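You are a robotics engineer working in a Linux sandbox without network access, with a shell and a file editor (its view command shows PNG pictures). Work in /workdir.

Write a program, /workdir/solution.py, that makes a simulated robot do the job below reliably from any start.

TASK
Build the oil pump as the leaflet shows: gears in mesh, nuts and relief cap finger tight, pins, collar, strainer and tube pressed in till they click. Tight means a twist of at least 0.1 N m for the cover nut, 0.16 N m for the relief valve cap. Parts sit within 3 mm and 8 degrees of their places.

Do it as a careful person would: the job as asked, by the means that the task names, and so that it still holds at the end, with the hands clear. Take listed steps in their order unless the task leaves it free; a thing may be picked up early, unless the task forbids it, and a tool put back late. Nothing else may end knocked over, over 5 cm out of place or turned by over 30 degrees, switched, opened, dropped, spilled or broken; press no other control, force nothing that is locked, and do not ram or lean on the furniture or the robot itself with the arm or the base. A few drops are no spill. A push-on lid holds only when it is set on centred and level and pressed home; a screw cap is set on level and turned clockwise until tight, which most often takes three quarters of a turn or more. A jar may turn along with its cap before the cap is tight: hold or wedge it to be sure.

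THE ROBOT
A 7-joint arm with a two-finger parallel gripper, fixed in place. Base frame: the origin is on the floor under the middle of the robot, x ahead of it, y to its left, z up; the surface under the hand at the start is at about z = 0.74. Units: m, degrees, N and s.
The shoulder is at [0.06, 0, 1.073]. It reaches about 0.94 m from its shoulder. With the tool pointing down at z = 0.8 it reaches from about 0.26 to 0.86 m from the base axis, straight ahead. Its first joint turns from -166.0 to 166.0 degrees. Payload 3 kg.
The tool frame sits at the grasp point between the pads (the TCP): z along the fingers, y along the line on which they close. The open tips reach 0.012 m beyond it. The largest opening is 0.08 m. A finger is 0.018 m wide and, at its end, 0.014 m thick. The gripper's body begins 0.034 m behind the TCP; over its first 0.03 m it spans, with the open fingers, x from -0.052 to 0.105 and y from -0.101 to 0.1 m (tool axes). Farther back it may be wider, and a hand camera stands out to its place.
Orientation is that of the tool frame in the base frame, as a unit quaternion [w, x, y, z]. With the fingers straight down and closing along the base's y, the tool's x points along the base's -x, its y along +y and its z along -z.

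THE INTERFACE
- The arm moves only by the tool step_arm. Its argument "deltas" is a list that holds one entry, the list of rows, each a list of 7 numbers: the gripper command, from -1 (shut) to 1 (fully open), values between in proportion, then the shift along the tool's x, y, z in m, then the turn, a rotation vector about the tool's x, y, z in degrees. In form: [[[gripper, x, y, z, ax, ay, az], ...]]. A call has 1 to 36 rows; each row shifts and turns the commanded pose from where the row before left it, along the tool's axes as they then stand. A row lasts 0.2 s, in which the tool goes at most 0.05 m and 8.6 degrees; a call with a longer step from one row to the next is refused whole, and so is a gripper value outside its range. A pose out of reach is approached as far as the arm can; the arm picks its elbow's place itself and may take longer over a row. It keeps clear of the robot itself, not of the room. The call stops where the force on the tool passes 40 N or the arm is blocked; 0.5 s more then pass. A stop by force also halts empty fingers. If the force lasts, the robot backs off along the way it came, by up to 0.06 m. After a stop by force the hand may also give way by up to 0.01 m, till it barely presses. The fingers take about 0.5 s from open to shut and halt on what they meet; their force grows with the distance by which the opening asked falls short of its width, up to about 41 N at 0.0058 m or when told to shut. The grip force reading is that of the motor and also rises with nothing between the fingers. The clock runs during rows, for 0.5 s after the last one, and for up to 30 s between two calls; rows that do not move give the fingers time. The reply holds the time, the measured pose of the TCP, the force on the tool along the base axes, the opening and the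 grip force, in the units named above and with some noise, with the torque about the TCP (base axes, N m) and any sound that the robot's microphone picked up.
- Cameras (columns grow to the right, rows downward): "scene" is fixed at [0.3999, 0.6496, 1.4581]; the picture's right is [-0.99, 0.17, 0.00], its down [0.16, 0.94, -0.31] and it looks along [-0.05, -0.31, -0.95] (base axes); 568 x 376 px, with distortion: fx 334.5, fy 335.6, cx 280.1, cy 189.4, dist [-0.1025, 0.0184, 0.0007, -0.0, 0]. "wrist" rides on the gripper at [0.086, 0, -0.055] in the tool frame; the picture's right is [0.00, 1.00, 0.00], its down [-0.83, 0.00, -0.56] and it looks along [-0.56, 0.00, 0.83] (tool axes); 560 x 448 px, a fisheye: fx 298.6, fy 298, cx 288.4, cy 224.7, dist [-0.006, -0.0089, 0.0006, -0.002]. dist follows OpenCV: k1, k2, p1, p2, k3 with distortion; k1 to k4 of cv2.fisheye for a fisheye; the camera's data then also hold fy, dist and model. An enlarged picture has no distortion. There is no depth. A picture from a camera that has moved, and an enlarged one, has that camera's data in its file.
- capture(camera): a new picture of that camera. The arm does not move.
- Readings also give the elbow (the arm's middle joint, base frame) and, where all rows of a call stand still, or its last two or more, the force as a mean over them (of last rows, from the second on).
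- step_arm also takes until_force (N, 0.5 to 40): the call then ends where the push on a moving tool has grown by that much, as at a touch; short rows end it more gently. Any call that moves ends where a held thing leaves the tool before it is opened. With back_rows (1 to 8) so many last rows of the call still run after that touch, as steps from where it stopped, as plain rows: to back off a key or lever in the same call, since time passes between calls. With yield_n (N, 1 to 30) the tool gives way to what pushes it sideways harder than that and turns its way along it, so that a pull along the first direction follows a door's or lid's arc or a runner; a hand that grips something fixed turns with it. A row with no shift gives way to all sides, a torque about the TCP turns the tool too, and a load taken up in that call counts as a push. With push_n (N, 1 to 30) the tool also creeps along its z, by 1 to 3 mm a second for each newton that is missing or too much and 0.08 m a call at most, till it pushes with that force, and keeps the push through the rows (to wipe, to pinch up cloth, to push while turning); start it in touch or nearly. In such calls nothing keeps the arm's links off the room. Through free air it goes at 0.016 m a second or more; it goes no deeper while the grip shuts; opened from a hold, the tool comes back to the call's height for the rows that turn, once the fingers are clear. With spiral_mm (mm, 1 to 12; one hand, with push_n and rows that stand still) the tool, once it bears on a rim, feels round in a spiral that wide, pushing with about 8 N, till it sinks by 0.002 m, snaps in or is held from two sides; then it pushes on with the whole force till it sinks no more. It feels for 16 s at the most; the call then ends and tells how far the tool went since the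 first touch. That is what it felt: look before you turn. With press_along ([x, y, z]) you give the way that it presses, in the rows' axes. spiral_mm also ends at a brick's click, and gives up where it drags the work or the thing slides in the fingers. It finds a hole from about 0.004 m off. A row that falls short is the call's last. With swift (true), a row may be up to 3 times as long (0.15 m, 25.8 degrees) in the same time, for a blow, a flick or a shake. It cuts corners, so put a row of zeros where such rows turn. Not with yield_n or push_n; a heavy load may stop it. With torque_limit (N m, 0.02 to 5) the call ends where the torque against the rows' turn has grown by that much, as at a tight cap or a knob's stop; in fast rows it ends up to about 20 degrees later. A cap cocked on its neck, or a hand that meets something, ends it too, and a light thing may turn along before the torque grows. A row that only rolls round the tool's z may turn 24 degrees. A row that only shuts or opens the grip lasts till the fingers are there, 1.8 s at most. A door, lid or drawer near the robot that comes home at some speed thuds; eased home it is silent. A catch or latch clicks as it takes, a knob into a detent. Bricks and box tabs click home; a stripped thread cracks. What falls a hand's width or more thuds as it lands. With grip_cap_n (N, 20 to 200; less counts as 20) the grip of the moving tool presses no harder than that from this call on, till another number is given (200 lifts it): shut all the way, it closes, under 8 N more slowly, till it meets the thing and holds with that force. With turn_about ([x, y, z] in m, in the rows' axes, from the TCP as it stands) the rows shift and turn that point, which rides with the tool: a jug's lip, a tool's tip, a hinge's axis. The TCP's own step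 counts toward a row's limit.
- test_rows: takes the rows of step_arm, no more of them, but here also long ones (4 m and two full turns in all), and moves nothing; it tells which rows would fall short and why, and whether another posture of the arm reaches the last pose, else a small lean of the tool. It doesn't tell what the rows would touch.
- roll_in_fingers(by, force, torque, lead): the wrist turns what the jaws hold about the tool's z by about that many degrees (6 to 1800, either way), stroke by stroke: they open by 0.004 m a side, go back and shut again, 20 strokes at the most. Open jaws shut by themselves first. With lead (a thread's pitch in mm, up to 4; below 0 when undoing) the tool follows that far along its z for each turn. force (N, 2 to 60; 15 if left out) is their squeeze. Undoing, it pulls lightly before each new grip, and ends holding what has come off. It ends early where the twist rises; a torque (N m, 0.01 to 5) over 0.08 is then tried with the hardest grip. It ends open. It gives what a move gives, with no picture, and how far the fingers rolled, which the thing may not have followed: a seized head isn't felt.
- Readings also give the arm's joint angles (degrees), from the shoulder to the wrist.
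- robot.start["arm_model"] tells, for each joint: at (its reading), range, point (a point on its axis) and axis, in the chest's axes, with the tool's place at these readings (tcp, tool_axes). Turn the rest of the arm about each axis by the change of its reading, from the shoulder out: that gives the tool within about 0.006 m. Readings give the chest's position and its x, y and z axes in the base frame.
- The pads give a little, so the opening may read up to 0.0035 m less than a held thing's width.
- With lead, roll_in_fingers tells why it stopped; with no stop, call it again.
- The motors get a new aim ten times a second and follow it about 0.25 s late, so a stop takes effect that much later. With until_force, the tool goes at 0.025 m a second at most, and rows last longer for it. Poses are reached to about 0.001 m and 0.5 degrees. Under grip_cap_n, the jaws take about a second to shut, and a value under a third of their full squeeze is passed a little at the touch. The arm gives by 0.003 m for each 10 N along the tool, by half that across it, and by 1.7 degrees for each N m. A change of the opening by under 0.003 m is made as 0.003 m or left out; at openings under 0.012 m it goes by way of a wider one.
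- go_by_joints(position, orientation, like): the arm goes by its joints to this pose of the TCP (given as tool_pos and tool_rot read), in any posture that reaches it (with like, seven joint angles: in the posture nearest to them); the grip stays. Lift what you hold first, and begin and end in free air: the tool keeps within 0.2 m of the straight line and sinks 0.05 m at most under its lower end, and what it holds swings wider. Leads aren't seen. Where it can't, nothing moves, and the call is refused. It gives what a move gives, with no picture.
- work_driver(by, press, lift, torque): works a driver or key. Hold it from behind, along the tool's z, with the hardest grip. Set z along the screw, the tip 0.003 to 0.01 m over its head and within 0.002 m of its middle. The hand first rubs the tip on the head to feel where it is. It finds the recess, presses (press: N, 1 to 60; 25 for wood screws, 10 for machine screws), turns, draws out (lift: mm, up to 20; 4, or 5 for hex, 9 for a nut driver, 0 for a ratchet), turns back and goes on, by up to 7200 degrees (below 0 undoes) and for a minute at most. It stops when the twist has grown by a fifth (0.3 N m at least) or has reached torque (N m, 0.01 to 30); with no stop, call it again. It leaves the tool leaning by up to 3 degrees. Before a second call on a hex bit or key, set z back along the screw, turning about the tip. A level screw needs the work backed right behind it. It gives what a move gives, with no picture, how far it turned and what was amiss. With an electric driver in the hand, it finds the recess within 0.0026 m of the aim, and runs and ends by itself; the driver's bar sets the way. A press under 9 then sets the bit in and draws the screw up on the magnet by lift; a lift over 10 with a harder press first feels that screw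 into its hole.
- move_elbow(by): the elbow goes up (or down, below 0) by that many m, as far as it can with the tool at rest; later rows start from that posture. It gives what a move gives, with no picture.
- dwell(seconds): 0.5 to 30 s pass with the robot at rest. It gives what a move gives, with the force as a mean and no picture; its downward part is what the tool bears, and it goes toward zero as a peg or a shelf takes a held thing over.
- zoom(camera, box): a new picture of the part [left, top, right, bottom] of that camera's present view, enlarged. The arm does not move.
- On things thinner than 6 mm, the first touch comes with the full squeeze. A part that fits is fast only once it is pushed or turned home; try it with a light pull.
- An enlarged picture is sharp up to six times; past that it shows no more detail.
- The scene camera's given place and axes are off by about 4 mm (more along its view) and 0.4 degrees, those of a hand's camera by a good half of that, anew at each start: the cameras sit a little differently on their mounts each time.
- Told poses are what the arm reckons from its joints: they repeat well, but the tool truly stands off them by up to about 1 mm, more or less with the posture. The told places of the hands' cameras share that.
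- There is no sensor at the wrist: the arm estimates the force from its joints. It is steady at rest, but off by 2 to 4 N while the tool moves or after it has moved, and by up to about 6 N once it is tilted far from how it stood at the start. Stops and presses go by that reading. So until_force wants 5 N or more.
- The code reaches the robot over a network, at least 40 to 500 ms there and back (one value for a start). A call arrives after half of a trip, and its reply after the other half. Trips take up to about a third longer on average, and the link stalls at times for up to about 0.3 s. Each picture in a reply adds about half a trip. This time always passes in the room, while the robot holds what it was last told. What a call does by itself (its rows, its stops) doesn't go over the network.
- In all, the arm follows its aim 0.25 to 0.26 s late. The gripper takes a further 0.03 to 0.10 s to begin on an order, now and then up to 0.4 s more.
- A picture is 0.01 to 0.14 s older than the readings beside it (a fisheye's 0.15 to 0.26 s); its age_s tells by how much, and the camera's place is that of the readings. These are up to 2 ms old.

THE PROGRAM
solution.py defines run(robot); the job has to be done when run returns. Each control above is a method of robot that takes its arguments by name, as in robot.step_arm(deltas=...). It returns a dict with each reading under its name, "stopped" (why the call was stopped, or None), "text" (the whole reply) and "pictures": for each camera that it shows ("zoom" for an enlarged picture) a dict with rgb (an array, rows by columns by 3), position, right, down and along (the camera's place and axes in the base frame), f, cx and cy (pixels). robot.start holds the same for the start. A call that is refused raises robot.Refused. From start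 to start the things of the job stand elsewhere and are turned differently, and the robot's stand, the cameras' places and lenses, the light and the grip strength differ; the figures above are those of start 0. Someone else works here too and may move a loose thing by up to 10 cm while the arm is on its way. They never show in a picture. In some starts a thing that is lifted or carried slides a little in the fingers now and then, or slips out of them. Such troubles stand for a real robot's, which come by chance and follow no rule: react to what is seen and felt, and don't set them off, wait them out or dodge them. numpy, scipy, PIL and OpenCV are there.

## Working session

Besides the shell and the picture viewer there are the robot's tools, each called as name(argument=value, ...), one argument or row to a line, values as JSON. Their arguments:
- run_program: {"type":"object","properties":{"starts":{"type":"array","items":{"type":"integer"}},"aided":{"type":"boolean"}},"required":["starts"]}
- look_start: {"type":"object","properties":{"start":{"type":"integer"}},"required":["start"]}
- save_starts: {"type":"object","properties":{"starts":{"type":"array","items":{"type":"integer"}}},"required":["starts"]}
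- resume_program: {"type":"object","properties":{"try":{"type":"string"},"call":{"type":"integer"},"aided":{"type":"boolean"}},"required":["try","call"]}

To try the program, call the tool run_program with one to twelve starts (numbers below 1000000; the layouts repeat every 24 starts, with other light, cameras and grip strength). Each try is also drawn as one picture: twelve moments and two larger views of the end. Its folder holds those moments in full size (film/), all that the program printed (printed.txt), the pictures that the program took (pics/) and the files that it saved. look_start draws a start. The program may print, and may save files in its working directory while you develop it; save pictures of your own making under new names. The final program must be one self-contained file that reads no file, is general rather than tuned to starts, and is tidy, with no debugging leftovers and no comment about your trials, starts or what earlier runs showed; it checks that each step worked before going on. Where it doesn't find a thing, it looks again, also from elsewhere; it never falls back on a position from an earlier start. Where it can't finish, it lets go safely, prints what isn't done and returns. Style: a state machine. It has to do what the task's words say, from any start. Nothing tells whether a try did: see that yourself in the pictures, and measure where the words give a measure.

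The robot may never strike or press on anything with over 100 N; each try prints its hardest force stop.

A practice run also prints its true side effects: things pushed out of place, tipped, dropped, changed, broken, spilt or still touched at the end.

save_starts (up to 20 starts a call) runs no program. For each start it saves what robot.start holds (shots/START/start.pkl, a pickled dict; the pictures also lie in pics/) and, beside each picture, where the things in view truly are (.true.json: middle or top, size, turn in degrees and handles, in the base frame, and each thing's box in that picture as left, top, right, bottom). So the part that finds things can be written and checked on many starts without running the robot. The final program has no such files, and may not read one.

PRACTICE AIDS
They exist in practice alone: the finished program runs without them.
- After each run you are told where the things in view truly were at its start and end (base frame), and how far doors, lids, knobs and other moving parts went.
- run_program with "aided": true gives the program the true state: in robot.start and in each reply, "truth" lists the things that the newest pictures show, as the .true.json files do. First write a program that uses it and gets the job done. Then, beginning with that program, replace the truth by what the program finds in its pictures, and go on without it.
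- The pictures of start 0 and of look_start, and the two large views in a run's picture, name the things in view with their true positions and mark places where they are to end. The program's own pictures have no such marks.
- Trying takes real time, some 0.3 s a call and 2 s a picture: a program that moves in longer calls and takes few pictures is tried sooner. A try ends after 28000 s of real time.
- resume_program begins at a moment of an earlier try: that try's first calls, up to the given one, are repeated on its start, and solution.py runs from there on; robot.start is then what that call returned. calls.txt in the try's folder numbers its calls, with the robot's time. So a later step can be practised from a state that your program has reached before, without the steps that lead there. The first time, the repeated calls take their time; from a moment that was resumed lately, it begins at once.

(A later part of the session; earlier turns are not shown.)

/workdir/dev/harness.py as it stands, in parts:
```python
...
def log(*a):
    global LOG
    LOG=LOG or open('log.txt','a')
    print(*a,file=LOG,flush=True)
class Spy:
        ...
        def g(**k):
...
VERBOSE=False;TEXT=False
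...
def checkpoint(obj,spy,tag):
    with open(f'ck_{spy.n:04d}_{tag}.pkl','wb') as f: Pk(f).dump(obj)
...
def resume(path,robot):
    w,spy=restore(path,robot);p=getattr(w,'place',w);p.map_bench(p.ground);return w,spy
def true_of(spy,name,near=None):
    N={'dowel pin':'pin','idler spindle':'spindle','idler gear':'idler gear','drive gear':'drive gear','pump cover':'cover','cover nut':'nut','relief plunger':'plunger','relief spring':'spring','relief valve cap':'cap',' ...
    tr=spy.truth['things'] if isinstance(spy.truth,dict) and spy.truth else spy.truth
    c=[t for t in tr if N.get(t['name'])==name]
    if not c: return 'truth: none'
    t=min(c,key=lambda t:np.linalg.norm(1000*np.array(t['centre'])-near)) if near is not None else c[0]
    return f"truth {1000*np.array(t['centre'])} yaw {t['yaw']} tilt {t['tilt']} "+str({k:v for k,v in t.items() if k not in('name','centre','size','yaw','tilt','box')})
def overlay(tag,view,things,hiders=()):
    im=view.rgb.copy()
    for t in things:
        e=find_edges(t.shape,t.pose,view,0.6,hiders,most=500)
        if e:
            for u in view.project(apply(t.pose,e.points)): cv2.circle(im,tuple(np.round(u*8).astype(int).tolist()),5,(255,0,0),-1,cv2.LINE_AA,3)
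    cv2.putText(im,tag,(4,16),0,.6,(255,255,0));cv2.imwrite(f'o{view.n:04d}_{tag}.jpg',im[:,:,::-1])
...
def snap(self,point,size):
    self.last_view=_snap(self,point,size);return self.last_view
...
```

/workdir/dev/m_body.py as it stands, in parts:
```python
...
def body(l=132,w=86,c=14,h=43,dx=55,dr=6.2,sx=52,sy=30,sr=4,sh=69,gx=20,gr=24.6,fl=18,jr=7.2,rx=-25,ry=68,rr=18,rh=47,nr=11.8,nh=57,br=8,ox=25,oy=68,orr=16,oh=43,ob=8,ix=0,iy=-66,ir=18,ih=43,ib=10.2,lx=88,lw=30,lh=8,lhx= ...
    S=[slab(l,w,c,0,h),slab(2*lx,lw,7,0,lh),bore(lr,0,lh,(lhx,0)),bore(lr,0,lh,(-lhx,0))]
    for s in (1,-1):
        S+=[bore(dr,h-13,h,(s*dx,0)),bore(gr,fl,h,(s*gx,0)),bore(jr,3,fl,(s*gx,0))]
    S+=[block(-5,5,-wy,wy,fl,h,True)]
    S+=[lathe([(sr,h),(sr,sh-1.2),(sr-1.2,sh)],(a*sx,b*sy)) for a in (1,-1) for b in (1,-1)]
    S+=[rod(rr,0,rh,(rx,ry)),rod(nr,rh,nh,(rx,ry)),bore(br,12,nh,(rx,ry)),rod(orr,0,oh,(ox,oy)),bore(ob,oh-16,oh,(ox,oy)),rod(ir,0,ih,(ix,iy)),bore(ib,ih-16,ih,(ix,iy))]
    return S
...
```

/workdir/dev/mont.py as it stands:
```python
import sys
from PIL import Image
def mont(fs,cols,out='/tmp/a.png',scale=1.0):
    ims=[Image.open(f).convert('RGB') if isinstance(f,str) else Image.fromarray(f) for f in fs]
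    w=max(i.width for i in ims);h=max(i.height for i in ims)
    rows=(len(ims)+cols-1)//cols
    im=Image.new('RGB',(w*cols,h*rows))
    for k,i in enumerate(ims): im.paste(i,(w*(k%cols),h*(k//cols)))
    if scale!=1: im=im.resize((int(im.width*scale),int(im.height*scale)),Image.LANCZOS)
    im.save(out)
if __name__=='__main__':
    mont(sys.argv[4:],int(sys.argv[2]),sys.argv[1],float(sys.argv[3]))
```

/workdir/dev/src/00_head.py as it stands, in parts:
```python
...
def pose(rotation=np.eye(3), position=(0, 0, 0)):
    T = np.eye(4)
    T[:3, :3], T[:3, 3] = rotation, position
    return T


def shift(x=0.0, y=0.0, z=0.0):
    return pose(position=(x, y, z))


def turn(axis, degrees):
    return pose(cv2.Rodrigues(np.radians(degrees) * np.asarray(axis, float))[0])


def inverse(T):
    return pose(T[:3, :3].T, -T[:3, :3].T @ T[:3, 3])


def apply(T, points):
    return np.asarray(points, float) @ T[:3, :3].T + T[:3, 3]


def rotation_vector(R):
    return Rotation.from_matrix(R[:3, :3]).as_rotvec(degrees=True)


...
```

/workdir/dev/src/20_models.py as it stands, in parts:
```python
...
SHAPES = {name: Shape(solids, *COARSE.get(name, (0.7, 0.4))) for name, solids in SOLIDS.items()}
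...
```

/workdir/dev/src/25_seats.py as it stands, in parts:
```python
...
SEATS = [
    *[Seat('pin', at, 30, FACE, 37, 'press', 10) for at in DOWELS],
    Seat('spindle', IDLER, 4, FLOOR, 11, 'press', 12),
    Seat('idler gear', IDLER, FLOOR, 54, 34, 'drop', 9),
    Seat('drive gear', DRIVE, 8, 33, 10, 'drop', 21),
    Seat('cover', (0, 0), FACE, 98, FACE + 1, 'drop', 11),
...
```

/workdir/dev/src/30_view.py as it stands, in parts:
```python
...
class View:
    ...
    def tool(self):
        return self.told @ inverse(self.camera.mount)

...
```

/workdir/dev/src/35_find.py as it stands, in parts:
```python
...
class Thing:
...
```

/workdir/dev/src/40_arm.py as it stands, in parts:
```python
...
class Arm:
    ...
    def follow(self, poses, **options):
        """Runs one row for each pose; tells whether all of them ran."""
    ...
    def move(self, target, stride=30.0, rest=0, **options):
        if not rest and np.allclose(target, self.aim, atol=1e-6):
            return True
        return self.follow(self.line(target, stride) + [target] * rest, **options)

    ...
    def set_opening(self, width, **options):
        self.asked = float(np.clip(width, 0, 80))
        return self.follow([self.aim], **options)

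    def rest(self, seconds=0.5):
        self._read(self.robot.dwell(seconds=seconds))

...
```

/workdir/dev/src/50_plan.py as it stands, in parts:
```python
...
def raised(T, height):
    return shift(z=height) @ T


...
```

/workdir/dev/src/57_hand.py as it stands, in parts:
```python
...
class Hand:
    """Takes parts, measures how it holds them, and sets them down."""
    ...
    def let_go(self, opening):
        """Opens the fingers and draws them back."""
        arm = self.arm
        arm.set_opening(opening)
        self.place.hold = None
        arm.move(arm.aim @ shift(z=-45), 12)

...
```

```bash
cd /workdir; cat dev/src/55_scene.py dev/src/57_hand.py; cat dev/harness.py /tmp/xlib.py /tmp/x2.py
```

```text
# ---------------------------------------------------------------- moving about and looking

class Trouble(Exception):
    """A step did not go as planned."""


BENCH = 740.0
NO_LOAD = np.empty((0, 3))


class Workplace:
    """What is known of the bench, and the moves and looks that rest on it."""

    def __init__(self, arm):
        self.arm, self.kinematics = arm, arm.kinematics
        self.ground = self.space = self.planner = self.body = self.hold = None
        self.furniture = []     # the leaflet and the boards
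        self.loose = []         # the parts that lie about
        self.fitted = []        # the parts on the pump, with their poses in the body's frame

    @property
    def pump(self):
        return [self.body] + [Thing(part.name, self.body.pose @ part.pose) for part in self.fitted] if self.body else []

    def things(self, but=None):
        return [thing for thing in self.furniture + self.pump + self.loose if thing is not but]

    def map_bench(self, ground, unknown=0):
        self.ground, self.space = ground, Space(ground, self.kinematics, unknown)
        self.planner = Planner(self.space)

    def travel(self, tool, joints):
        """Goes to a pose in free air by a way that is clear."""
        arm, space = self.arm, self.space
        space.fill(self.things())
        load, opening = self.hold.load if self.hold else NO_LOAD, max(arm.opening, arm.asked)
        lifts = [space.travel_rise(T, opening, load) for T in (arm.aim, tool)]
        ends = [raised(T, max(lift + 8, 0)) for T, lift in zip((arm.aim, tool), lifts)]
        first, last = (self.kinematics.solve(T, q, 0) for T, q in zip(ends, (arm.joints, joints)))
        way = None if first is None or last is None else self.planner.way(first, last, opening, load)
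        if way is None:
            raise Trouble('there is no clear way for the arm')
        stops = [self.kinematics.forward(q)[0] for q in way[:-1]] + ends[1:]
        if not (arm.move(ends[0]) and all(map(arm.jump, stops, way)) and arm.move(tool)):
            raise Trouble('the arm was stopped on its way')

    def hover(self, stance, height):
        """Goes to that height over a stance."""
        tool = raised(stance.tool, height)
        joints = self.kinematics.solve(tool, stance.joints, 0)
        self.travel(tool, stance.joints if joints is None else joints)

    def viewpoints(self, point, distance, sides):
        """Options (cost, tool, None) that show the point from that far, for each side (yaw, elevation)."""
        for yaw, elevation in sides:
            R = tool_down(yaw, 60 - elevation)[:3, :3]
            eye = point + distance * (np.cos(np.radians(elevation)) * level(yaw) + np.sin(np.radians(elevation)) * Z)
            yield (90 - elevation) / 40, pose(R, eye - R @ self.arm.camera.mount[:3, 3]), None

    def look(self, point, distance, size, sides=tuple(itertools.product(range(0, 360, 30), (88, 74, 60)))):
        """A view of size mm around the point, from the handiest of the sides; None if the arm reaches none."""
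        self.space.fill(self.things())
        options = [o for o in self.viewpoints(point, distance, sides) if self.space.travel_rise(o[1], 80, NO_LOAD) < 0]
        for stance in self.planner.stances(options, self.arm.joints, 12)[:1]:
            self.travel(stance.tool, stance.joints)
            return self.snap(point, size)
        return None

    def snap(self, point, size):
        self.arm.rest()
        return self.arm.picture(point, size)

    def overview(self, point):
        """A wide view from high above; needs no map."""
        options = self.viewpoints(point, 560, itertools.product(range(0, 360, 30), (88, 76)))
        stances = [Stance(tool, q, cost + self.kinematics.strain(q) + np.abs(q - self.arm.joints).max() / 200)
                   for cost, tool, _ in options for q in self.kinematics.postures(tool)]
        if stances:
            stance = min(stances, key=lambda stance: stance.cost)
            self.arm.jump(stance.tool, stance.joints)
        return self.snap(point, 1100)

    def bench_axes(self):
        """The middle of the mat's front edge, and the directions along that edge and away from the robot."""
        outline = np.c_[self.ground.outline, np.full(4, self.ground.table)]
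        edges = [(a + b) / 2 for a, b in zip(outline, np.roll(outline, 1, axis=0))]
        front = min(edges, key=lambda middle: np.hypot(*middle[:2]))
        away = unit(outline.mean(0) - front)
        return front, np.cross(Z, away), away

    def find_furniture(self):
        """Finds the mat, the leaflet and the body in wide views."""
        arm = self.arm
        arm.move(raised(arm.aim, max(BENCH + 380 - arm.aim[2, 3], 0)))
        ahead = heading(arm.tool[:3, 3] - self.kinematics.shoulder)
        views = [self.overview(self.kinematics.shoulder * [1, 1, 0] + 580 * level(ahead) + BENCH * Z)]
        self.ground = Ground(BENCH, views)
        front, along, away = self.bench_axes()
        middle = front + 230 * away - along * (front @ along)
        views += [self.overview(middle + side * along) for side in sorted((-240, 0, 280), key=lambda side: np.linalg.norm(
            middle + side * along - arm.tool[:3, 3]))[1:]]
        self.map_bench(Ground(BENCH, views), unknown=95)
        self.furniture, self.body = [], None
        leaflet = find_large('leaflet', views, [], self.ground)
        self.furniture = [leaflet] if leaflet else []
        self.body = find_large('body', views, self.furniture, self.ground)
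        if self.body is None:
            raise Trouble('the pump body is not to be seen')
        return views

    def calibrate_camera(self):
        """Corrects the camera from close views of the body, and measures the bench's height by it."""
        centre, views = self.body.centre, []
        outward = heading(centre - self.kinematics.shoulder)
        for yaw, elevation, distance in ((270, 70, 280), (20, 80, 300), (90, 80, 300), (180, 62, 240)):
            sides = [(outward + yaw + offset, elevation) for offset in (0, 25, -25)]
            views += filter(None, [self.look(centre, distance, 210, sides)])
        self.arm.set_opening(PAD_GAP)
        pads = self.snap(apply(self.arm.tool, [0, 0, -5]), 80)
        self.arm.set_opening(80)
        self.body = Thing('body', calibrate(self.arm.camera, self.body.pose, views, pads))
        self.ground.table = self.body.pose[2, 3]

    def tiles(self, rows=(110, 310)):
        """Views that cover the bench in reach, one after the other."""
        front, along, away = self.bench_axes()
        front -= along * (front @ along)
        sides = np.arange(-480, 601, 180)[::int(np.sign(-self.arm.tool[:3, 3] @ along)) or 1]
        for k, depth in enumerate(rows):
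            for side in sides[::1 if k % 2 == 0 else -1]:
                point = front + depth * away + side * along
                if self.ground.margin(point) > 0 and np.hypot(*(point - self.kinematics.shoulder)[:2]) < 920:
                    yield from filter(None, [self.look(point, 440, 380)])

    def survey(self):
        """Finds all that is on the bench."""
        overviews = self.find_furniture()
        self.calibrate_camera()
        tiles = list(self.tiles())
        self.furniture = [climb(self.ground.lower(leaflet), [Evidence(v, [], self.ground) for v in overviews + tiles])
                          for leaflet in self.furniture]
        for name in BOARDS:
            board = find_large(name, overviews, self.things(), self.ground)
            if board:
                self.furniture.append(self.square_up(board, tiles))
        self.ground.lay([thing for thing in self.furniture if thing.name in BOARDS] + [self.body])
        self.loose = detect([seat.name for seat in SEATS], tiles, self.things(), self.ground)
        self.map_bench(self.ground)

    def square_up(self, board, views):
        """A roughly placed board, fitted to closer views either way round."""
        evidences = [Evidence(view, self.things(), self.ground) for view in views if view.sees(board.centre, -60)]
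        hiders = {evidence.view: evidence.hiders() for evidence in evidences}
        poses = [relocate(board.shape, board.pose @ turn(Z, flip), list(hiders), 8, 3, hiders.get) for flip in (0, 180)]
        return max((judge(Thing(board.name, T), evidences) for T in poses), key=lambda thing: thing.quality)

# ---------------------------------------------------------------- handling parts

class Lost(Trouble):
    """The part is no longer in the fingers."""


class Hand:
    """Takes parts, measures how it holds them, and sets them down."""

    def __init__(self, place):
        self.place, self.arm = place, place.arm

    def sight(self, thing, stance):
        """The part as a close view from above the stance shows it; None if it is not there."""
        place = self.place
        place.hover(stance, 85 + thing.shape.radius / 2)
        view = place.snap(thing.centre, 2.4 * thing.shape.radius + 60)
        evidence = Evidence(view, place.things(but=thing), place.ground)
        seen = refine(thing, [evidence], place.ground)
        support = edge_support(seen.shape, seen.pose, [view], lambda _: evidence.hiders())
        return seen if max(seen.quality, support - 0.05) > 0.55 else None

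    def grasp(self, thing, stance):
        """Takes the part and lifts it a little."""
        place, arm, hold = self.place, self.arm, stance.hold
        arm.asked = hold.clear
        over = raised(stance.tool, max(apply(thing.pose, thing.shape.hull)[:, 2].max() - stance.tool[2, 3], 0) + 22)
        arm.move(raised(stance.tool, max(arm.aim[2, 3] - stance.tool[2, 3], 50)))
        if not (arm.move(over, 20) and arm.move(stance.tool, 4, until_force=8)):
            arm.move(raised(arm.aim, 40))
            raise Trouble(f'the fingers met something over the {thing.name}')
        arm.set_opening(0)
        if not hold.width - 6 < arm.opening < hold.width + 3:
            self.let_go(hold.clear)
            raise Trouble(f'the fingers missed the {thing.name}')
        place.loose.remove(thing)
        place.hold = Hold(hold.name, inverse(arm.tool) @ stance.tool @ hold.pose, hold.width, hold.clear)
        place.hold.pose[1, 3] = hold.pose[1, 3]
        arm.move(raised(arm.aim, 30), 15)

    def let_go(self, opening):
        """Opens the fingers and draws them back."""
        arm = self.arm
        arm.set_opening(opening)
        self.place.hold = None
        arm.move(arm.aim @ shift(z=-45), 12)

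    def check_hold(self):
        hold = self.place.hold
        if self.arm.opening < hold.width - 7:
            raise Lost(f'the {hold.name} slipped out of the fingers')

    def inspect(self):
        """Measures how the part sits in the fingers."""
        hold, shape = self.place.hold, SHAPES[self.place.hold.name]
        view = self.place.snap(apply(self.arm.tool @ hold.pose, shape.centre), 2.2 * shape.radius + 25)
        self.check_hold()
        hiders = [(thing.shape, thing.pose) for thing in hand_things(view.tool, view.opening)]
        T, axes = view.tool @ hold.pose, view.tool[:3, :3]
        poses = nearby(T, apply(view.tool, [0, 0, PAD_MIDDLE]), (2, 0, 2, 0, 6, 0), (0.7, 1, 0.7, 1, 2, 1), axes)
        T = poses[search(shape, poses, [view], 0.3, lambda _: hiders).argmax()]
        T = fit(shape, T, [view], (1.2, 0.8, 0.5, 0.4), (2, 1, 2, 2, 8, 3), axes, lambda _: hiders)
        hold.pose = inverse(view.tool) @ T
        return edge_support(shape, T, [view], lambda _: hiders)

    def set_down(self, stance):
        """Lowers the held part onto the bench and leaves it there."""
        place, arm, hold = self.place, self.arm, self.place.hold
        place.hover(stance, 25)
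        self.check_hold()
        beyond = np.clip(-place.space.rise(stance.tool, hold.width, hold.width + 12), 0, 1.3)
        if arm.move(raised(stance.tool, 4), 8, until_force=8):
            arm.move(raised(stance.tool, -beyond), 1, until_force=5)
        thing = Thing(hold.name, arm.tool @ hold.pose)
        self.let_go(hold.width + 12)
        place.loose.append(place.ground.settle(thing))
        return place.loose[-1]

# ================= dev harness (not part of the final program)
import pickle,time,os,sys,traceback,base64,zlib,json
from PIL import Image
np.set_printoptions(precision=2,suppress=True,linewidth=200)
LOG=None
def log(*a):
    global LOG
    LOG=LOG or open('log.txt','a')
    print(*a,file=LOG,flush=True)
class Spy:
    """counts and logs the calls"""
    def __init__(s,robot,n=0): s.r=robot;s.n=n;s.start=robot.start;s.Refused=robot.Refused;s.truth={};s.t=0
    def __getattr__(s,name):
        f=getattr(s.r,name)
        def g(**k):
            try: r=f(**k)
            except s.r.Refused as e: log('   REFUSED',name,str(e)[:300]);raise
            s.n+=1;s.t=r.get('time_s',s.t)
            if r.get('truth'): s.truth=r['truth']
            opts={a:b for a,b in k.items() if a not in('deltas','position','orientation','like','box','camera','seconds')}
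            known=('time_s','tool_pos','tool_rot','ft_force','ft_torque','opening','grip_force','joint angles','elbow','chest position','chest axes','mean force','text','pictures','stopped','truth')
            more={a:b for a,b in r.items() if a not in known and not a.startswith(("joints allow","stopped in","stops so far"))}
            if name!='zoom' and (VERBOSE or opts or r.get('stopped') or more):
                log(f'   [{s.n} t{s.t:.1f}] {name}',len(k['deltas'][0]) if 'deltas' in k else '',opts,'p',np.round(1000*np.array(r['tool_pos']),1),'F',np.round(r.get('mean force',r['ft_force']),1),'M',np.round(r['ft_torque'],2),f"w {1000*r['opening']:.1f} g {r['grip_force']:.0f}",(r.get('stopped') or '')[:70],more or '')
            if TEXT and opts: log('      TEXT',r['text'].replace('\n',' | '))
            return r
        return g
VERBOSE=False;TEXT=False
class Pk(pickle.Pickler):
    def persistent_id(s,o):
        if isinstance(o,Spy): return 'robot'
        if isinstance(o,type) and o.__name__ in globals() and globals()[o.__name__] is o and o.__module__==__name__: return 'cls:'+o.__name__
        if isinstance(o,(Space,Planner)): return 'none'
        if isinstance(o,Seat): return 'seat:%d'%[id(x) for x in SEATS].index(id(o))
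class Un(pickle.Unpickler):
    def persistent_load(s,p):
        return s.spy if p=='robot' else None if p=='none' else SEATS[int(p[5:])] if p.startswith('seat:') else globals()[p[4:]]
def checkpoint(obj,spy,tag):
    with open(f'ck_{spy.n:04d}_{tag}.pkl','wb') as f: Pk(f).dump(obj)
def restore(path,robot):
    u=Un(open(path,'rb'));u.spy=Spy(robot,int(os.path.basename(path)[3:7]));return u.load(),u.spy
_picture=Arm.picture
def picture(self,point,size):
    v=_picture(self,point,size);n=self.robot.n;v.n=n;v.truth=self.robot.truth
    cv2.imwrite(f'v{n:04d}.jpg',v.rgb[:,:,::-1],[cv2.IMWRITE_JPEG_QUALITY,97,cv2.IMWRITE_JPEG_SAMPLING_FACTOR,cv2.IMWRITE_JPEG_SAMPLING_FACTOR_444])
    with open('views.jsonl','a') as f: f.write(json.dumps(dict(n=n,told=v.told.tolist(),f=v.f,c=v.centre.tolist(),opening=v.opening,mount=self.camera.mount.tolist(),corr=self.camera.correction.tolist(),mat=self.camera.mat.tolist(),truth=v.truth))+'\n')
    return v
Arm.picture=picture
def show(t): return f'{t.name} q{t.quality:.2f} at {t.centre.round(1)} lean {lean_of(t.pose):.1f}'
def resume(path,robot):
    w,spy=restore(path,robot);p=getattr(w,'place',w);p.map_bench(p.ground);return w,spy
def true_of(spy,name,near=None):
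    N={'dowel pin':'pin','idler spindle':'spindle','idler gear':'idler gear','drive gear':'drive gear','pump cover':'cover','cover nut':'nut','relief plunger':'plunger','relief spring':'spring','relief valve cap':'cap','drive sprocket':'sprocket','retaining collar':'collar','outlet tube':'tube','pickup strainer':'strainer','oil pump body':'body'}
    tr=spy.truth['things'] if isinstance(spy.truth,dict) and spy.truth else spy.truth
    c=[t for t in tr if N.get(t['name'])==name]
    if not c: return 'truth: none'
    t=min(c,key=lambda t:np.linalg.norm(1000*np.array(t['centre'])-near)) if near is not None else c[0]
    return f"truth {1000*np.array(t['centre'])} yaw {t['yaw']} tilt {t['tilt']} "+str({k:v for k,v in t.items() if k not in('name','centre','size','yaw','tilt','box')})
def overlay(tag,view,things,hiders=()):
    im=view.rgb.copy()
    for t in things:
        e=find_edges(t.shape,t.pose,view,0.6,hiders,most=500)
        if e:
            for u in view.project(apply(t.pose,e.points)): cv2.circle(im,tuple(np.round(u*8).astype(int).tolist()),5,(255,0,0),-1,cv2.LINE_AA,3)
    cv2.putText(im,tag,(4,16),0,.6,(255,255,0));cv2.imwrite(f'o{view.n:04d}_{tag}.jpg',im[:,:,::-1])
_snap=Workplace.snap
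def snap(self,point,size):
    self.last_view=_snap(self,point,size);return self.last_view
Workplace.snap=snap
_inspect=Hand.inspect
def inspect(self,*a,**k):
    h=self.place.hold;before=h.pose.copy();r=_inspect(self,*a,**k);v=self.place.last_view;c=SHAPES[h.name].centre
    log(' inspect',h.name,'support',r,'moved',apply(h.pose,c)-apply(before,c),'turned',rotation_vector(h.pose@inverse(before)),'centre in tool',apply(h.pose,c),'world',apply(v.tool@h.pose,c),f'lean {lean_of(v.tool@h.pose):.1f}',true_of(self.arm.robot,h.name,apply(v.tool@h.pose,c)))
    overlay('hand',v,[Thing(h.name,v.tool@h.pose)],[(t.shape,t.pose) for t in hand_things(v.tool,v.opening)]);return r
Hand.inspect=inspect
_sight=Hand.sight
def sight(self,thing,*a,**k):
    r=_sight(self,thing,*a,**k);log(' sight',show(thing),'->',r and show(r),true_of(self.arm.robot,thing.name,thing.centre));overlay('sight',self.place.last_view,[r or thing]);return r
Hand.sight=sight
def stage(w,hand,name):
    arm=w.arm;P=w.planner;seat=[s for s in SEATS if s.name==name][0];goals=[(0,w.body.pose@shift(*seat.at,seat.home)@turn(Z,y)) for y in range(0,360,15)]
    t=[t for t in w.loose if t.name==name][0]
    for k in range(4):
        def plan():
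            w.space.fill(w.things(but=t))
            for f in (lambda t,q:P.to_fit(t,seat,goals,q),P.to_stand,P.to_shift):
                p=f(t,arm.joints)
                if p: return f,p
        f,p=plan();s=hand.sight(t,p);t.pose=s.pose;f,p=plan()
        if np.abs(p.joints-arm.joints).max()>40: s=hand.sight(t,p);t.pose=s.pose;f,p=plan()
        hand.grasp(t,p);hand.inspect();w.space.fill(w.things())
        if f==P.to_stand:
            att=righted(w.hold);log('lean',lean_of(att));st=P.set_downs(w.hold,att,P.free_spots(t.centre),arm.joints)[0]
        elif f==P.to_shift: st=P.lay_down(w.hold,arm.tool@w.hold.pose,t.centre,arm.joints)
        else: return
        w.hover(st,25);hand.inspect();t=hand.set_down(st);log(show(t))
def over_seat(w,hand,seat,yaws=range(0,360,15)):
    arm=w.arm;P=w.planner;w.space.fill(w.things())
    goals=lambda:[(0,w.body.pose@shift(*seat.at,seat.home)@turn(Z,y)) for y in yaws]
    st=P.places(w.hold,goals(),arm.joints,seat.spare+5)[0];w.hover(st,seat.entry-seat.home+90)
    v=w.snap(w.body.centre,200);hid=[(t.shape,t.pose) for t in hand_things(v.tool,v.opening)+[Thing(w.hold.name,v.tool@w.hold.pose)]+w.pump[1:]]
    T=relocate(w.body.shape,w.body.pose,[v],3,1,lambda _:hid);log('body moved',T[:3,3]-w.body.pose[:3,3],rotation_vector(T@inverse(w.body.pose)),'support',edge_support(w.body.shape,T,[v],lambda _:hid));w.body.pose=T;overlay('body',v,[w.body],hid)
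    w.hover(st,seat.entry-seat.home+15);hand.inspect()
    G=min((g for _,g in goals()),key=lambda g:np.linalg.norm(rotation_vector(g@inverse(arm.tool@w.hold.pose))))
    home=G@inverse(w.hold.pose);rise=w.space.rise(home,w.hold.width+6);log('rise',rise,'home tool',home[:3,3])
    return (lambda h:raised(home,h-seat.home)),(lambda:apply(inverse(w.body.pose),(arm.tool@w.hold.pose)[:3,3])),rise
def run(robot):
    global VERBOSE,TEXT
    w,spy=resume('/workdir/runs/010_start7/ck_0068_survey.pkl',robot);arm=w.arm;P=w.planner;hand=Hand(w)
    try:
        stage(w,hand,'pin');seat=SEATS[0];at,where,rise=over_seat(w,hand,seat);checkpoint(w,spy,'overpin');TEXT=True
        arm.move(at(seat.entry+3),8);log(where())
        arm.move(at(seat.home+max(rise,-3)),1.5,until_force=7);log(where())
        arm.move(at(seat.home+max(rise,-3)),1,until_force=30);log(where());arm.rest();log(where(),arm.force)
        hand.let_go(20);v=w.snap(apply(w.body.pose,[*seat.at,45]),60);log(true_of(spy,'pin',v.tool[:3,3]))
        overlay('in',v,[Thing('pin',w.body.pose@shift(*seat.at,seat.home))],[(w.body.shape,w.body.pose)])
        checkpoint(w,spy,'pin1')
    except Exception: log(traceback.format_exc());print('EXC')
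```

```bash
cd /workdir; ls start0/pics shots | head -40; cat runs/014_start7/log.txt | tail -40; ls runs/014_start7 | head -80; cat dev/build.sh; cat dev/off.py
```

```text
shots:
0
1
10
11
2
3
4
5
6
7
8
9

start0/pics:
000_scene.json
000_scene.png
000_wrist.json
000_wrist.png
 sight pin q0.77 at [116.9 406.7 746.7] lean 89.8 -> pin q0.64 at [117.  406.7 746.9] lean 89.5 truth [118. 407. 746.] yaw -76.0 tilt 90 {'foot_top_z': [0.74, 0.752]}
   [74 t90.3] step_arm 6 {'until_force': 8} p [117.9 407.3 753.1] F [1.7 0.3 0.1] M [-0.1   0.23 -0.01] w 25.5 g 0  
 inspect pin support 0.8950584880302037 moved [-0.59  0.09  0.3 ] turned [-0.02 -0.32 -0.18] centre in tool [-0.7   0.08  6.87] world [116.51 406.26 776.38] lean 89.8 truth [118. 407. 776.] yaw 85.0 tilt 90 {'foot_top_z': [0.77, 0.782]}
 inspect pin support 0.941167091233748 moved [-0.21 -0.01  0.22] turned [-0.02  0.11 -0.11] centre in tool [-0.91  0.07  7.1 ] world [166.99 406.6  771.7 ] lean 89.7 truth [169. 407. 771.] yaw 84.0 tilt 90 {'foot_top_z': [0.765, 0.777]}
   [87 t101.6] step_arm 3 {'until_force': 8} p [168.5 407.3 757.6] F [ 0.9 -0.2 -1. ] M [-0.01  0.26  0.03] w 10.7 g 35  
   [88 t103.2] step_arm 5 {'until_force': 5} p [168.3 406.7 753.7] F [ 0.7 -0.1  0.2] M [0.22 0.12 0.03] w 10.7 g 35  
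pin q1.00 at [166.5 406.2 746.9] lean 89.7
 sight pin q1.00 at [166.5 406.2 746.9] lean 89.7 -> pin q0.52 at [167.  407.6 746.9] lean 90.4 truth [168. 408. 746.] yaw 104.0 tilt 90 {'foot_top_z': [0.739, 0.753]}
   [96 t112.9] step_arm 6 {'until_force': 8} p [176.4 409.7 756.1] F [0.9 0.4 1.4] M [0.16 0.24 0.06] w 26.6 g 0  
 inspect pin support 0.9371388296170746 moved [-0.44  0.05  1.54] turned [0.03 5.01 0.09] centre in tool [-2.86  0.05 14.21] world [166.26 407.16 775.51] lean 85.4 truth [168. 408. 776.] yaw 104.0 tilt 90 {'foot_top_z': [0.769, 0.783]}
lean 0.0
 inspect pin support 0.9714539177713206 moved [-0.36  0.01  0.33] turned [-0.01 -0.19 -0.02] centre in tool [-3.22  0.06 14.54] world [167.56 407.39 776.78] lean 0.3 truth [168. 408. 778.] yaw 165.0 tilt 175 {'foot_top_z': [0.767, 0.789]}
   [110 t127.7] step_arm 3 {'until_force': 8} p [157.7 408.5 766. ] F [ 1.   0.3 -2. ] M [-0.01 -0.14 -0.02] w 10.4 g 35  
   [111 t129.5] step_arm 6 {'until_force': 5} p [158.  408.8 761.5] F [ 0.4  1.2 -1.5] M [ 0.06 -0.14 -0.05] w 10.4 g 35  
pin q1.00 at [167.4 407.6 751.7] lean 0.4
 sight pin q1.00 at [167.4 407.6 751.7] lean 0.4 -> pin q0.68 at [166.1 408.2 751.7] lean 0.5 truth [167. 408. 751.] yaw 165.0 tilt 180 {'foot_top_z': [0.74, 0.762]}
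   [120 t141.0] step_arm 6 {'until_force': 8} p [167.  408.3 764.3] F [ 0.8 -0.4 -0.3] M [0.04 0.17 0.07] w 26.3 g 0  
 inspect pin support 0.9281779736074965 moved [-0.17  0.09  0.05] turned [-0.12 -0.09 -0.07] centre in tool [-0.16  0.09 13.  ] world [166.15 407.76 781.38] lean 0.6 truth [167. 408. 781.] yaw 165.0 tilt 180 {'foot_top_z': [0.77, 0.792]}
body moved [0.24 0.25 0.  ] [ 0.    0.   -0.02] support 0.8141850629345133
 inspect pin support 0.8912362306837963 moved [ 0.08  0.04 -0.04] turned [-0.11 -0.05  0.04] centre in tool [-0.08  0.13 12.95] world [353.49 472.03 812.27] lean 0.2 truth [354. 473. 812.] yaw 121.0 tilt 179 {'foot_top_z': [0.8, 0.823]}
rise 2.29903345541868 home tool [354.58 472.91 794.6 ]
[55.34 -0.43 46.11]
   [134 t155.3] step_arm 10 {'until_force': 7} p [355.  473.1 804.1] F [ 0.2  0.1 -0.4] M [0.06 0.2  0.04] w 10.7 g 35 stopped in row 8: the force on the tool changed by as much as was aske 
      TEXT time_s: 155.3 | tool_pos: [0.355, 0.4731, 0.8041] | tool_rot: [-0.005, 0.079, 0.997, -0.003] | ft_force: [0.2, 0.1, -0.4] | ft_torque: [0.06, 0.2, 0.04] | opening: 0.0107 | grip_force: 35.2 | joint angles: [57.8, 27.8, 0.2, 124.5, 0.5, 28.2, 66.7] | elbow: [0.177, 0.1869, 1.3141] | joints allow a turn about the tool's z of: [90.0, -310.0] | chest position: [0.0001, -0.0001, 1.0729] | chest axes: [[1.0, 0.0, 0.0], [0.0, 1.0, 0.0], [0.0, 0.0, 1.0]] | stopped in row 8: the force on the tool changed by as much as was asked; the commanded pose now lies on the row's line, as far along as the tool got
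[55.43  0.18 40.11]
   [135 t157.5] step_arm 8 {'until_force': 30} p [354.9 473.6 800. ] F [-1.1 -1.3  8.3] M [ 0.02  0.05 -0.01] w 10.7 g 35  
      TEXT time_s: 157.5 | tool_pos: [0.3549, 0.4736, 0.8] | tool_rot: [-0.005, 0.079, 0.997, -0.003] | ft_force: [-1.1, -1.3, 8.3] | ft_torque: [0.02, 0.05, -0.01] | opening: 0.0107 | grip_force: 35.4 | joint angles: [57.8, 28.5, 0.2, 124.3, 0.5, 27.8, 66.7] | elbow: [0.1789, 0.1891, 1.3109] | joints allow a turn about the tool's z of: [90.0, -320.0] | chest position: [0.0, -0.0002, 1.0729] | chest axes: [[1.0, 0.0, 0.0001], [0.0, 1.0, 0.0002], [-0.0001, -0.0002, 1.0]]
[55.22 -0.28 36.01]
   [136 t158.6] dwell  {} p [354.8 473.7 799.1] F [-0.6 -3.8  7.7] M [-0.01  0.    0.02] w 10.7 g 35  {'heard': 'snap'}
[55.27 -0.38 35.11] [-0.64 -3.79  7.66]
truth [355. 474. 786.] yaw 123.0 tilt 178 {'foot_top_z': [0.775, 0.797]}
calls.txt
ck_0132_overpin.pkl
ck_0140_pin1.pkl
film
film.png
log.txt
o0071_sight.jpg
o0078_hand.jpg
o0083_hand.jpg
o0093_sight.jpg
o0100_hand.jpg
o0106_hand.jpg
o0117_sight.jpg
o0124_hand.jpg
o0128_body.jpg
o0132_hand.jpg
o0140_in.jpg
pics
printed.txt
solution.py
v0071.jpg
v0078.jpg
v0083.jpg
v0093.jpg
v0100.jpg
v0106.jpg
v0117.jpg
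v0124.jpg
v0128.jpg
v0132.jpg
v0140.jpg
views.jsonl
#!/bin/bash
# usage: dev/build.sh [extra files...]  -> solution.py
cd /workdir
cat dev/src/*.py "$@" > solution.py
python3 -c "import ast;ast.parse(open('solution.py').read())" && wc -l solution.py
"""offline: everything of the solution + loaders"""
import os;os.environ['OPENBLAS_NUM_THREADS']='1'
import sys,glob,json,pickle,time
import numpy as np
np.set_printoptions(precision=2,suppress=True,linewidth=170)
sys.path.insert(0,'/workdir/dev')
from mont import mont
for _f in sorted(glob.glob('/workdir/dev/src/*.py')): exec(compile(open(_f).read(),_f,'exec'))
def load_views(d,camera=None):
    L=json.load(open(d+'/log.json'));cam=camera or Camera(np.array(L[0]['mount']));V=[]
    for e in L:
        p={k:(np.array(v) if isinstance(v,list) else v) for k,v in e['pic'].items()}
        p['rgb']=cv2.imread(d+'/'+e['file'])[:,:,::-1].copy()
        v=View(p,cam,e['opening']);v.e=e;v.name=e['name'];V.append(v)
    return cam,V
def start_of(n): return pickle.load(open(f'/workdir/shots/{n}/start.pkl','rb'))
def truth_of(n):
    out=[]
    srcs=[json.load(open(f)) for f in glob.glob(f'/workdir/shots/{n}/pics/*.true.json')]
    srcs+=[e['truth'] for e in json.load(open(f'/workdir/data/{n}/log.json')) if e.get('truth')]
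    for s in srcs:
        for t in (s['things'] if isinstance(s,dict) else s):
            if 'centre' in t and not any(o['name']==t['name'] and np.linalg.norm(np.subtract(o['centre'],t['centre']))<.01 for o in out): out.append(t)
    return out
def draw(shape,T,view,occ=(),im=None,k=1.0,col=(255,0,0)):
    if im is None: im=cv2.resize(view.rgb,None,fx=k,fy=k,interpolation=cv2.INTER_CUBIC)
    e=find_edges(shape,T,view,0.6,occ,most=4000)
    if e is None: return im
    for u,o in zip(view.project(apply(T,e.points)),e.outline):
        u=(u+.5)*k-.5
        cv2.circle(im,(int(round(u[0]*8)),int(round(u[1]*8))),5,col if o else (255,255,0),-1,cv2.LINE_AA,3)
    return im
def sheet(path,ims,cols):
    h=max(i.shape[0] for i in ims);w=max(i.shape[1] for i in ims);rows=-(-len(ims)//cols)
    out=np.zeros((rows*h,cols*w,3),np.uint8)
    for k,i in enumerate(ims): out[k//cols*h:k//cols*h+i.shape[0],k%cols*w:k%cols*w+i.shape[1]]=i
    cv2.imwrite(path,out[:,:,::-1])
NAME={'dowel pin':'pin','idler spindle':'spindle','idler gear':'idler gear','drive gear':'drive gear','pump cover':'cover','cover nut':'nut','relief plunger':'plunger','relief spring':'spring','relief valve cap':'cap','drive sprocket':'sprocket','retaining collar':'collar','outlet tube':'tube','pickup strainer':'strainer'}
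ALL=['pin']*2+['nut']*4+[n for n in PARTS if n not in('pin','nut')]
def scene(n):
    cam,V=load_views(f'/workdir/data/{n}');cam.mount[:3,3]=(85.8,0,-55)
    cam.correction,table,known=pickle.load(open('/workdir/data/large.pkl','rb'))[n]
    g=Ground(table,V[:2]);known=[Thing(*k) for k in known];g.lay(known[1:]);known[0]=climb(known[0],[Evidence(v,[],g) for v in V if v.name in('over','tile')])
    return cam,V,g,known
def crop(thing,view,size=150,others=()):
    c=view.project(thing.centre);r=max(thing.shape.radius*1.35,18)*view.scale(thing.centre);k=size/(2*r)
    im=cv2.warpAffine(view.rgb,np.array([[k,0,-k*(c[0]-r)],[0,k,-k*(c[1]-r)]]),(size,size),flags=cv2.INTER_CUBIC)
    im=np.clip(im*(150/np.percentile(im,90)),0,255).astype(np.uint8)
    for t in (thing,*others):
        e=find_edges(t.shape,t.pose,view,0.6,most=160)
        if e:
            for u in view.project(apply(t.pose,e.points)): cv2.circle(im,tuple(np.round((u-c+r)*k*8).astype(int).tolist()),4,(255,0,0),-1,cv2.LINE_AA,3)
    cv2.putText(im,f'{thing.name[:6]} {thing.quality:.2f}',(2,10),0,.38,(255,255,0));return im
def ck(path):
    """offline: a checkpoint of the harness"""
    if 'restore' not in globals(): exec(compile(open('/workdir/dev/harness.py').read(),'harness','exec'),globals())
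    class R: start=None;Refused=Exception
    return resume(path,R)[0]
def run_views(d,camera=None):
    out={}
    for l in open(d+'/views.jsonl'):
        e=json.loads(l);T=np.array(e['told']);cam=camera or Camera(np.array(e['mount']),np.array(e['corr']),np.array(e['mat']))
        out[e['n']]=(lambda e=e,T=T,cam=cam:View(dict(right=T[:3,0],down=T[:3,1],along=T[:3,2],position=T[:3,3]/1000,f=e['f'],cx=e['c'][0],cy=e['c'][1],rgb=cv2.imread(f"{d}/v{e['n']:04d}.jpg")[:,:,::-1].copy()),cam,e['opening']))
    return out
```

View /workdir/start0/pics/000_scene.png

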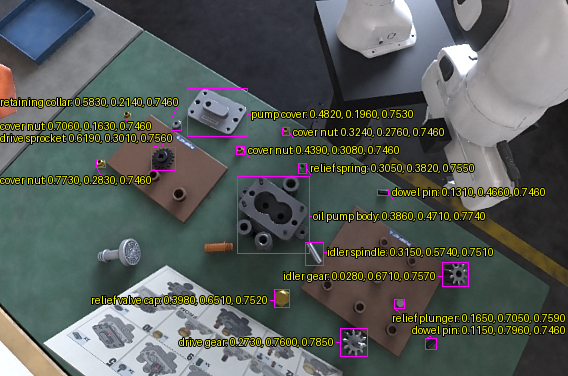

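```bash
cd /workdir; cp /tmp/xlib.py dev/xlib.py; cat >> dev/xlib.py <<'EOF'
def goals_of(w,seat,yaws=range(0,360,15)): return [(0,w.body.pose@shift(*seat.at,seat.home)@turn(Z,y)) for y in yaws]
def after(w,hand,seat,spy,h,opening,yaw=0,size=70):
    name=w.hold.name if w.hold else seat.name
    if w.hold: hand.let_go(opening)
    P=shift(*seat.at,h)@turn(Z,yaw)
    v=w.snap(apply(w.body.pose@P,SHAPES[name].centre),size);log('AFTER',name,true_of(spy,name,apply(w.body.pose@P,SHAPES[name].centre)))
    overlay('in',v,[Thing(name,w.body.pose@P)],[(t.shape,t.pose) for t in w.pump])
    w.fitted.append(Thing(name,P))
def lateral(arm): return arm.force
EOF
cat > /tmp/x3.py <<'EOF'
def run(robot):
    global VERBOSE,TEXT
    w,spy=resume('/workdir/runs/014_start7/ck_0132_overpin.pkl',robot);arm=w.arm;P=w.planner;hand=Hand(w)
    try:
        seat=SEATS[0];TEXT=True
        G=min((g for _,g in goals_of(w,seat)),key=lambda g:np.linalg.norm(rotation_vector(g@inverse(arm.tool@w.hold.pose))))
        home=G@inverse(w.hold.pose);at=lambda h:raised(home,h-seat.home);where=lambda:apply(inverse(w.body.pose),(arm.tool@w.hold.pose)[:3,3])
        arm.move(at(seat.entry+1.5),8,rest=1);log(where())
        arm.follow([arm.aim]*3,push_n=25,spiral_mm=3);log(where());arm.rest();log(where(),arm.force)
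        arm.aim=arm.tool.copy()
        arm.move(raised(arm.tool,12),4);log(where(),arm.force);arm.rest();log(where(),arm.force)
        after(w,hand,seat,spy,35,20)
        checkpoint(w,spy,'pin1')
    except Exception: log(traceback.format_exc());print('EXC')
EOF
dev/build.sh dev/harness.py dev/xlib.py /tmp/x3.py
```

```text
1992 solution.py
```

resume_program(
  try="014_start7",
  call=132,
  aided=true,
)

```text
start 7: the program ran to its end; ended at 165 s after 9 calls; force stops 0; side effects: none; picture: runs/015_start7/film.png
truly, at the start (base frame, m): oil pump body middle [0.4, 0.505, 0.774], turned -144.0 degrees; idler gear middle [0.003, 0.756, 0.752], turned -67.0 degrees; drive gear middle [0.293, 0.63, 0.793], turned 154.0 degrees; pump cover middle [0.426, 0.201, 0.753], turned -144.0 degrees; relief plunger middle [0.102, 0.459, 0.751], turned -125.0 degrees; relief spring middle [0.234, 0.424, 0.755], turned -122.0 degrees; drive sprocket middle [0.476, 0.105, 0.748], turned -132.0 degrees; idler spindle middle [0.166, 0.564, 0.755], turned -1.0 degrees; dowel pin middle [0.229, 0.768, 0.746], turned -122.0 degrees; dowel pin middle [0.118, 0.407, 0.746], turned -76.0 degrees; cover nut middle [0.38, 0.278, 0.746], turned 9.0 degrees; cover nut middle [0.331, 0.378, 0.746], turned 66.0 degrees; cover nut middle [0.629, 0.421, 0.746], turned -25.0 degrees; relief valve cap middle [0.235, 0.352, 0.752], turned 87.0 degrees; retaining collar middle [0.585, 0.243, 0.754], turned -42.0 degrees; pickup strainer middle [0.704, 0.099, 0.76], turned 82.0 degrees
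truly, at the end (base frame, m): oil pump body middle [0.4, 0.505, 0.774], turned -144.0 degrees; idler gear middle [0.003, 0.756, 0.752], turned -67.0 degrees; drive gear middle [0.293, 0.63, 0.793], turned 154.0 degrees; pump cover middle [0.426, 0.201, 0.753], turned -144.0 degrees; relief spring middle [0.234, 0.424, 0.755], turned -122.0 degrees; drive sprocket middle [0.476, 0.105, 0.748], turned -132.0 degrees; idler spindle middle [0.166, 0.564, 0.755], turned -1.0 degrees; dowel pin middle [0.229, 0.768, 0.746], turned -122.0 degrees; dowel pin middle [0.355, 0.473, 0.794], turned 122.0 degrees; cover nut middle [0.38, 0.278, 0.746], turned 9.0 degrees; cover nut middle [0.331, 0.378, 0.746], turned 66.0 degrees; cover nut middle [0.535, 0.06, 0.746], turned -68.0 degrees; cover nut middle [0.629, 0.421, 0.746], turned -25.0 degrees; relief valve cap middle [0.235, 0.352, 0.752], turned 87.0 degrees; retaining collar middle [0.585, 0.243, 0.754], turned -42.0 degrees; pickup strainer middle [0.704, 0.099, 0.76], turned 82.0 degrees
```

```bash
cd /workdir; cut -c1-1200 runs/015_start7/log.txt
```

```text
[54.87  0.03 44.81]
   [134 t158.0] step_arm 3 {'push_n': 25, 'spiral_mm': 3} p [355.6 473.3 796.3] F [-0.6 -1.2  9.7] M [0.06 0.1  0.12] w 10.7 g 35 stopped in row 3: it sank and bears again, or is held from two sides;  {'the tool went since the first touch': [0.0002, -0.0001, -0.0079], 'heard': 'snap'}
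      TEXT time_s: 158.0 | tool_pos: [0.3556, 0.4733, 0.7963] | tool_rot: [-0.003, 0.078, 0.997, -0.001] | ft_force: [0.3, -1.5, 2.8] | mean force: [-0.6, -1.17, 9.68] | ft_torque: [0.06, 0.1, 0.12] | opening: 0.0107 | grip_force: 35.3 | joint angles: [58.1, 28.9, -0.1, 124.4, 0.9, 27.0, 66.2] | elbow: [0.1789, 0.1909, 1.3102] | joints allow a turn about the tool's z of: [90.0, -320.0] | the tool went since the first touch: [0.0002, -0.0001, -0.0079] | chest position: [0.0, -0.0002, 1.0729] | chest axes: [[1.0, 0.0, 0.0001], [0.0, 1.0, 0.0001], [-0.0001, -0.0001, 1.0]] | heard: snap | stopped in row 3: it sank and bears again, or is held from two sides; the commanded pose is now the measured one
[54.69  0.36 32.31]
[54.69  0.36 32.31] [ 0.75 -0.84  1.25]
   [136 t160.2] step_arm 3 {} p [356.  474.2 807.9] F [ 1.1  1.1 -0.9] M [ 0.14  0.13 -0.08] w 10.7 g 35  {'heard': 'pop'}
[53.84 -0.13 43.91] [ 1.1  1.1 -0.9]
[54.53  0.23 44.11] [ 1.21  0.26 -0.87]
AFTER pin truth [355. 473. 794.] yaw 122.0 tilt 177 {'foot_top_z': [0.783, 0.805]}
```

```bash
cd /workdir; cat > /tmp/x3.py <<'EOF'
def run(robot):
    global VERBOSE,TEXT
    w,spy=resume('/workdir/runs/014_start7/ck_0132_overpin.pkl',robot);arm=w.arm;P=w.planner;hand=Hand(w)
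    try:
        seat=SEATS[0];VERBOSE=True
        G=min((g for _,g in goals_of(w,seat)),key=lambda g:np.linalg.norm(rotation_vector(g@inverse(arm.tool@w.hold.pose))))
        home=G@inverse(w.hold.pose);at=lambda h:raised(home,h-seat.home);where=lambda:apply(inverse(w.body.pose),(arm.tool@w.hold.pose)[:3,3])
        arm.move(at(seat.entry+1.5),8,rest=1);log(where())
        for h in np.arange(43.5,27,-1.0):
            arm.move(at(h),8,rest=2);log('cmd',h,where(),arm.force)
        v=w.snap(apply(w.body.pose,[*seat.at,45]),60);log(true_of(spy,'pin',v.tool[:3,3]))
        arm.move(raised(arm.tool,0))
        after(w,hand,seat,spy,35,20)
        checkpoint(w,spy,'pin1')
        arm.set_opening(0)
        top=pose(arm.aim[:3,:3],apply(w.body.pose,[*seat.at,57+12+3]));arm.move(top,8)
        arm.follow([arm.aim]*8,push_n=30);log(apply(inverse(w.body.pose),arm.tool[:3,3]));arm.rest();log(apply(inverse(w.body.pose),arm.tool[:3,3]))
        arm.aim=arm.tool.copy();arm.move(raised(top,40));v=w.snap(apply(w.body.pose,[*seat.at,45]),60);log(true_of(spy,'pin',v.tool[:3,3]))
    except Exception: log(traceback.format_exc());print('EXC')
EOF
dev/build.sh dev/harness.py dev/xlib.py /tmp/x3.py
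```

```text
1997 solution.py
```

resume_program(
  try="014_start7",
  call=132,
  aided=true,
)

```text
start 7: the program ran to its end; ended at 187 s after 32 calls; force stops 0; side effects: none; picture: runs/016_start7/film.png
truly, at the start (base frame, m): oil pump body middle [0.4, 0.505, 0.774], turned -144.0 degrees; idler gear middle [0.003, 0.756, 0.752], turned -67.0 degrees; drive gear middle [0.293, 0.63, 0.793], turned 154.0 degrees; pump cover middle [0.426, 0.201, 0.753], turned -144.0 degrees; relief plunger middle [0.102, 0.459, 0.751], turned -125.0 degrees; relief spring middle [0.234, 0.424, 0.755], turned -122.0 degrees; drive sprocket middle [0.476, 0.105, 0.748], turned -132.0 degrees; idler spindle middle [0.166, 0.564, 0.755], turned -1.0 degrees; dowel pin middle [0.229, 0.768, 0.746], turned -122.0 degrees; dowel pin middle [0.118, 0.407, 0.746], turned -76.0 degrees; cover nut middle [0.38, 0.278, 0.746], turned 9.0 degrees; cover nut middle [0.331, 0.378, 0.746], turned 66.0 degrees; cover nut middle [0.629, 0.421, 0.746], turned -25.0 degrees; relief valve cap middle [0.235, 0.352, 0.752], turned 87.0 degrees; retaining collar middle [0.585, 0.243, 0.754], turned -42.0 degrees; pickup strainer middle [0.704, 0.099, 0.76], turned 82.0 degrees
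truly, at the end (base frame, m): oil pump body middle [0.4, 0.505, 0.774], turned -144.0 degrees; idler gear middle [0.003, 0.756, 0.752], turned -67.0 degrees; drive gear middle [0.293, 0.63, 0.793], turned 154.0 degrees; pump cover middle [0.426, 0.201, 0.753], turned -144.0 degrees; relief spring middle [0.234, 0.424, 0.755], turned -122.0 degrees; drive sprocket middle [0.476, 0.105, 0.748], turned -132.0 degrees; idler spindle middle [0.166, 0.564, 0.755], turned -1.0 degrees; dowel pin middle [0.229, 0.768, 0.746], turned -122.0 degrees; dowel pin middle [0.355, 0.473, 0.785], turned 120.0 degrees; cover nut middle [0.38, 0.278, 0.746], turned 9.0 degrees; cover nut middle [0.331, 0.378, 0.746], turned 66.0 degrees; cover nut middle [0.535, 0.06, 0.746], turned -68.0 degrees; cover nut middle [0.629, 0.421, 0.746], turned -25.0 degrees; relief valve cap middle [0.235, 0.352, 0.752], turned 87.0 degrees; retaining collar middle [0.585, 0.243, 0.754], turned -42.0 degrees; pickup strainer middle [0.704, 0.099, 0.76], turned 82.0 degrees
```

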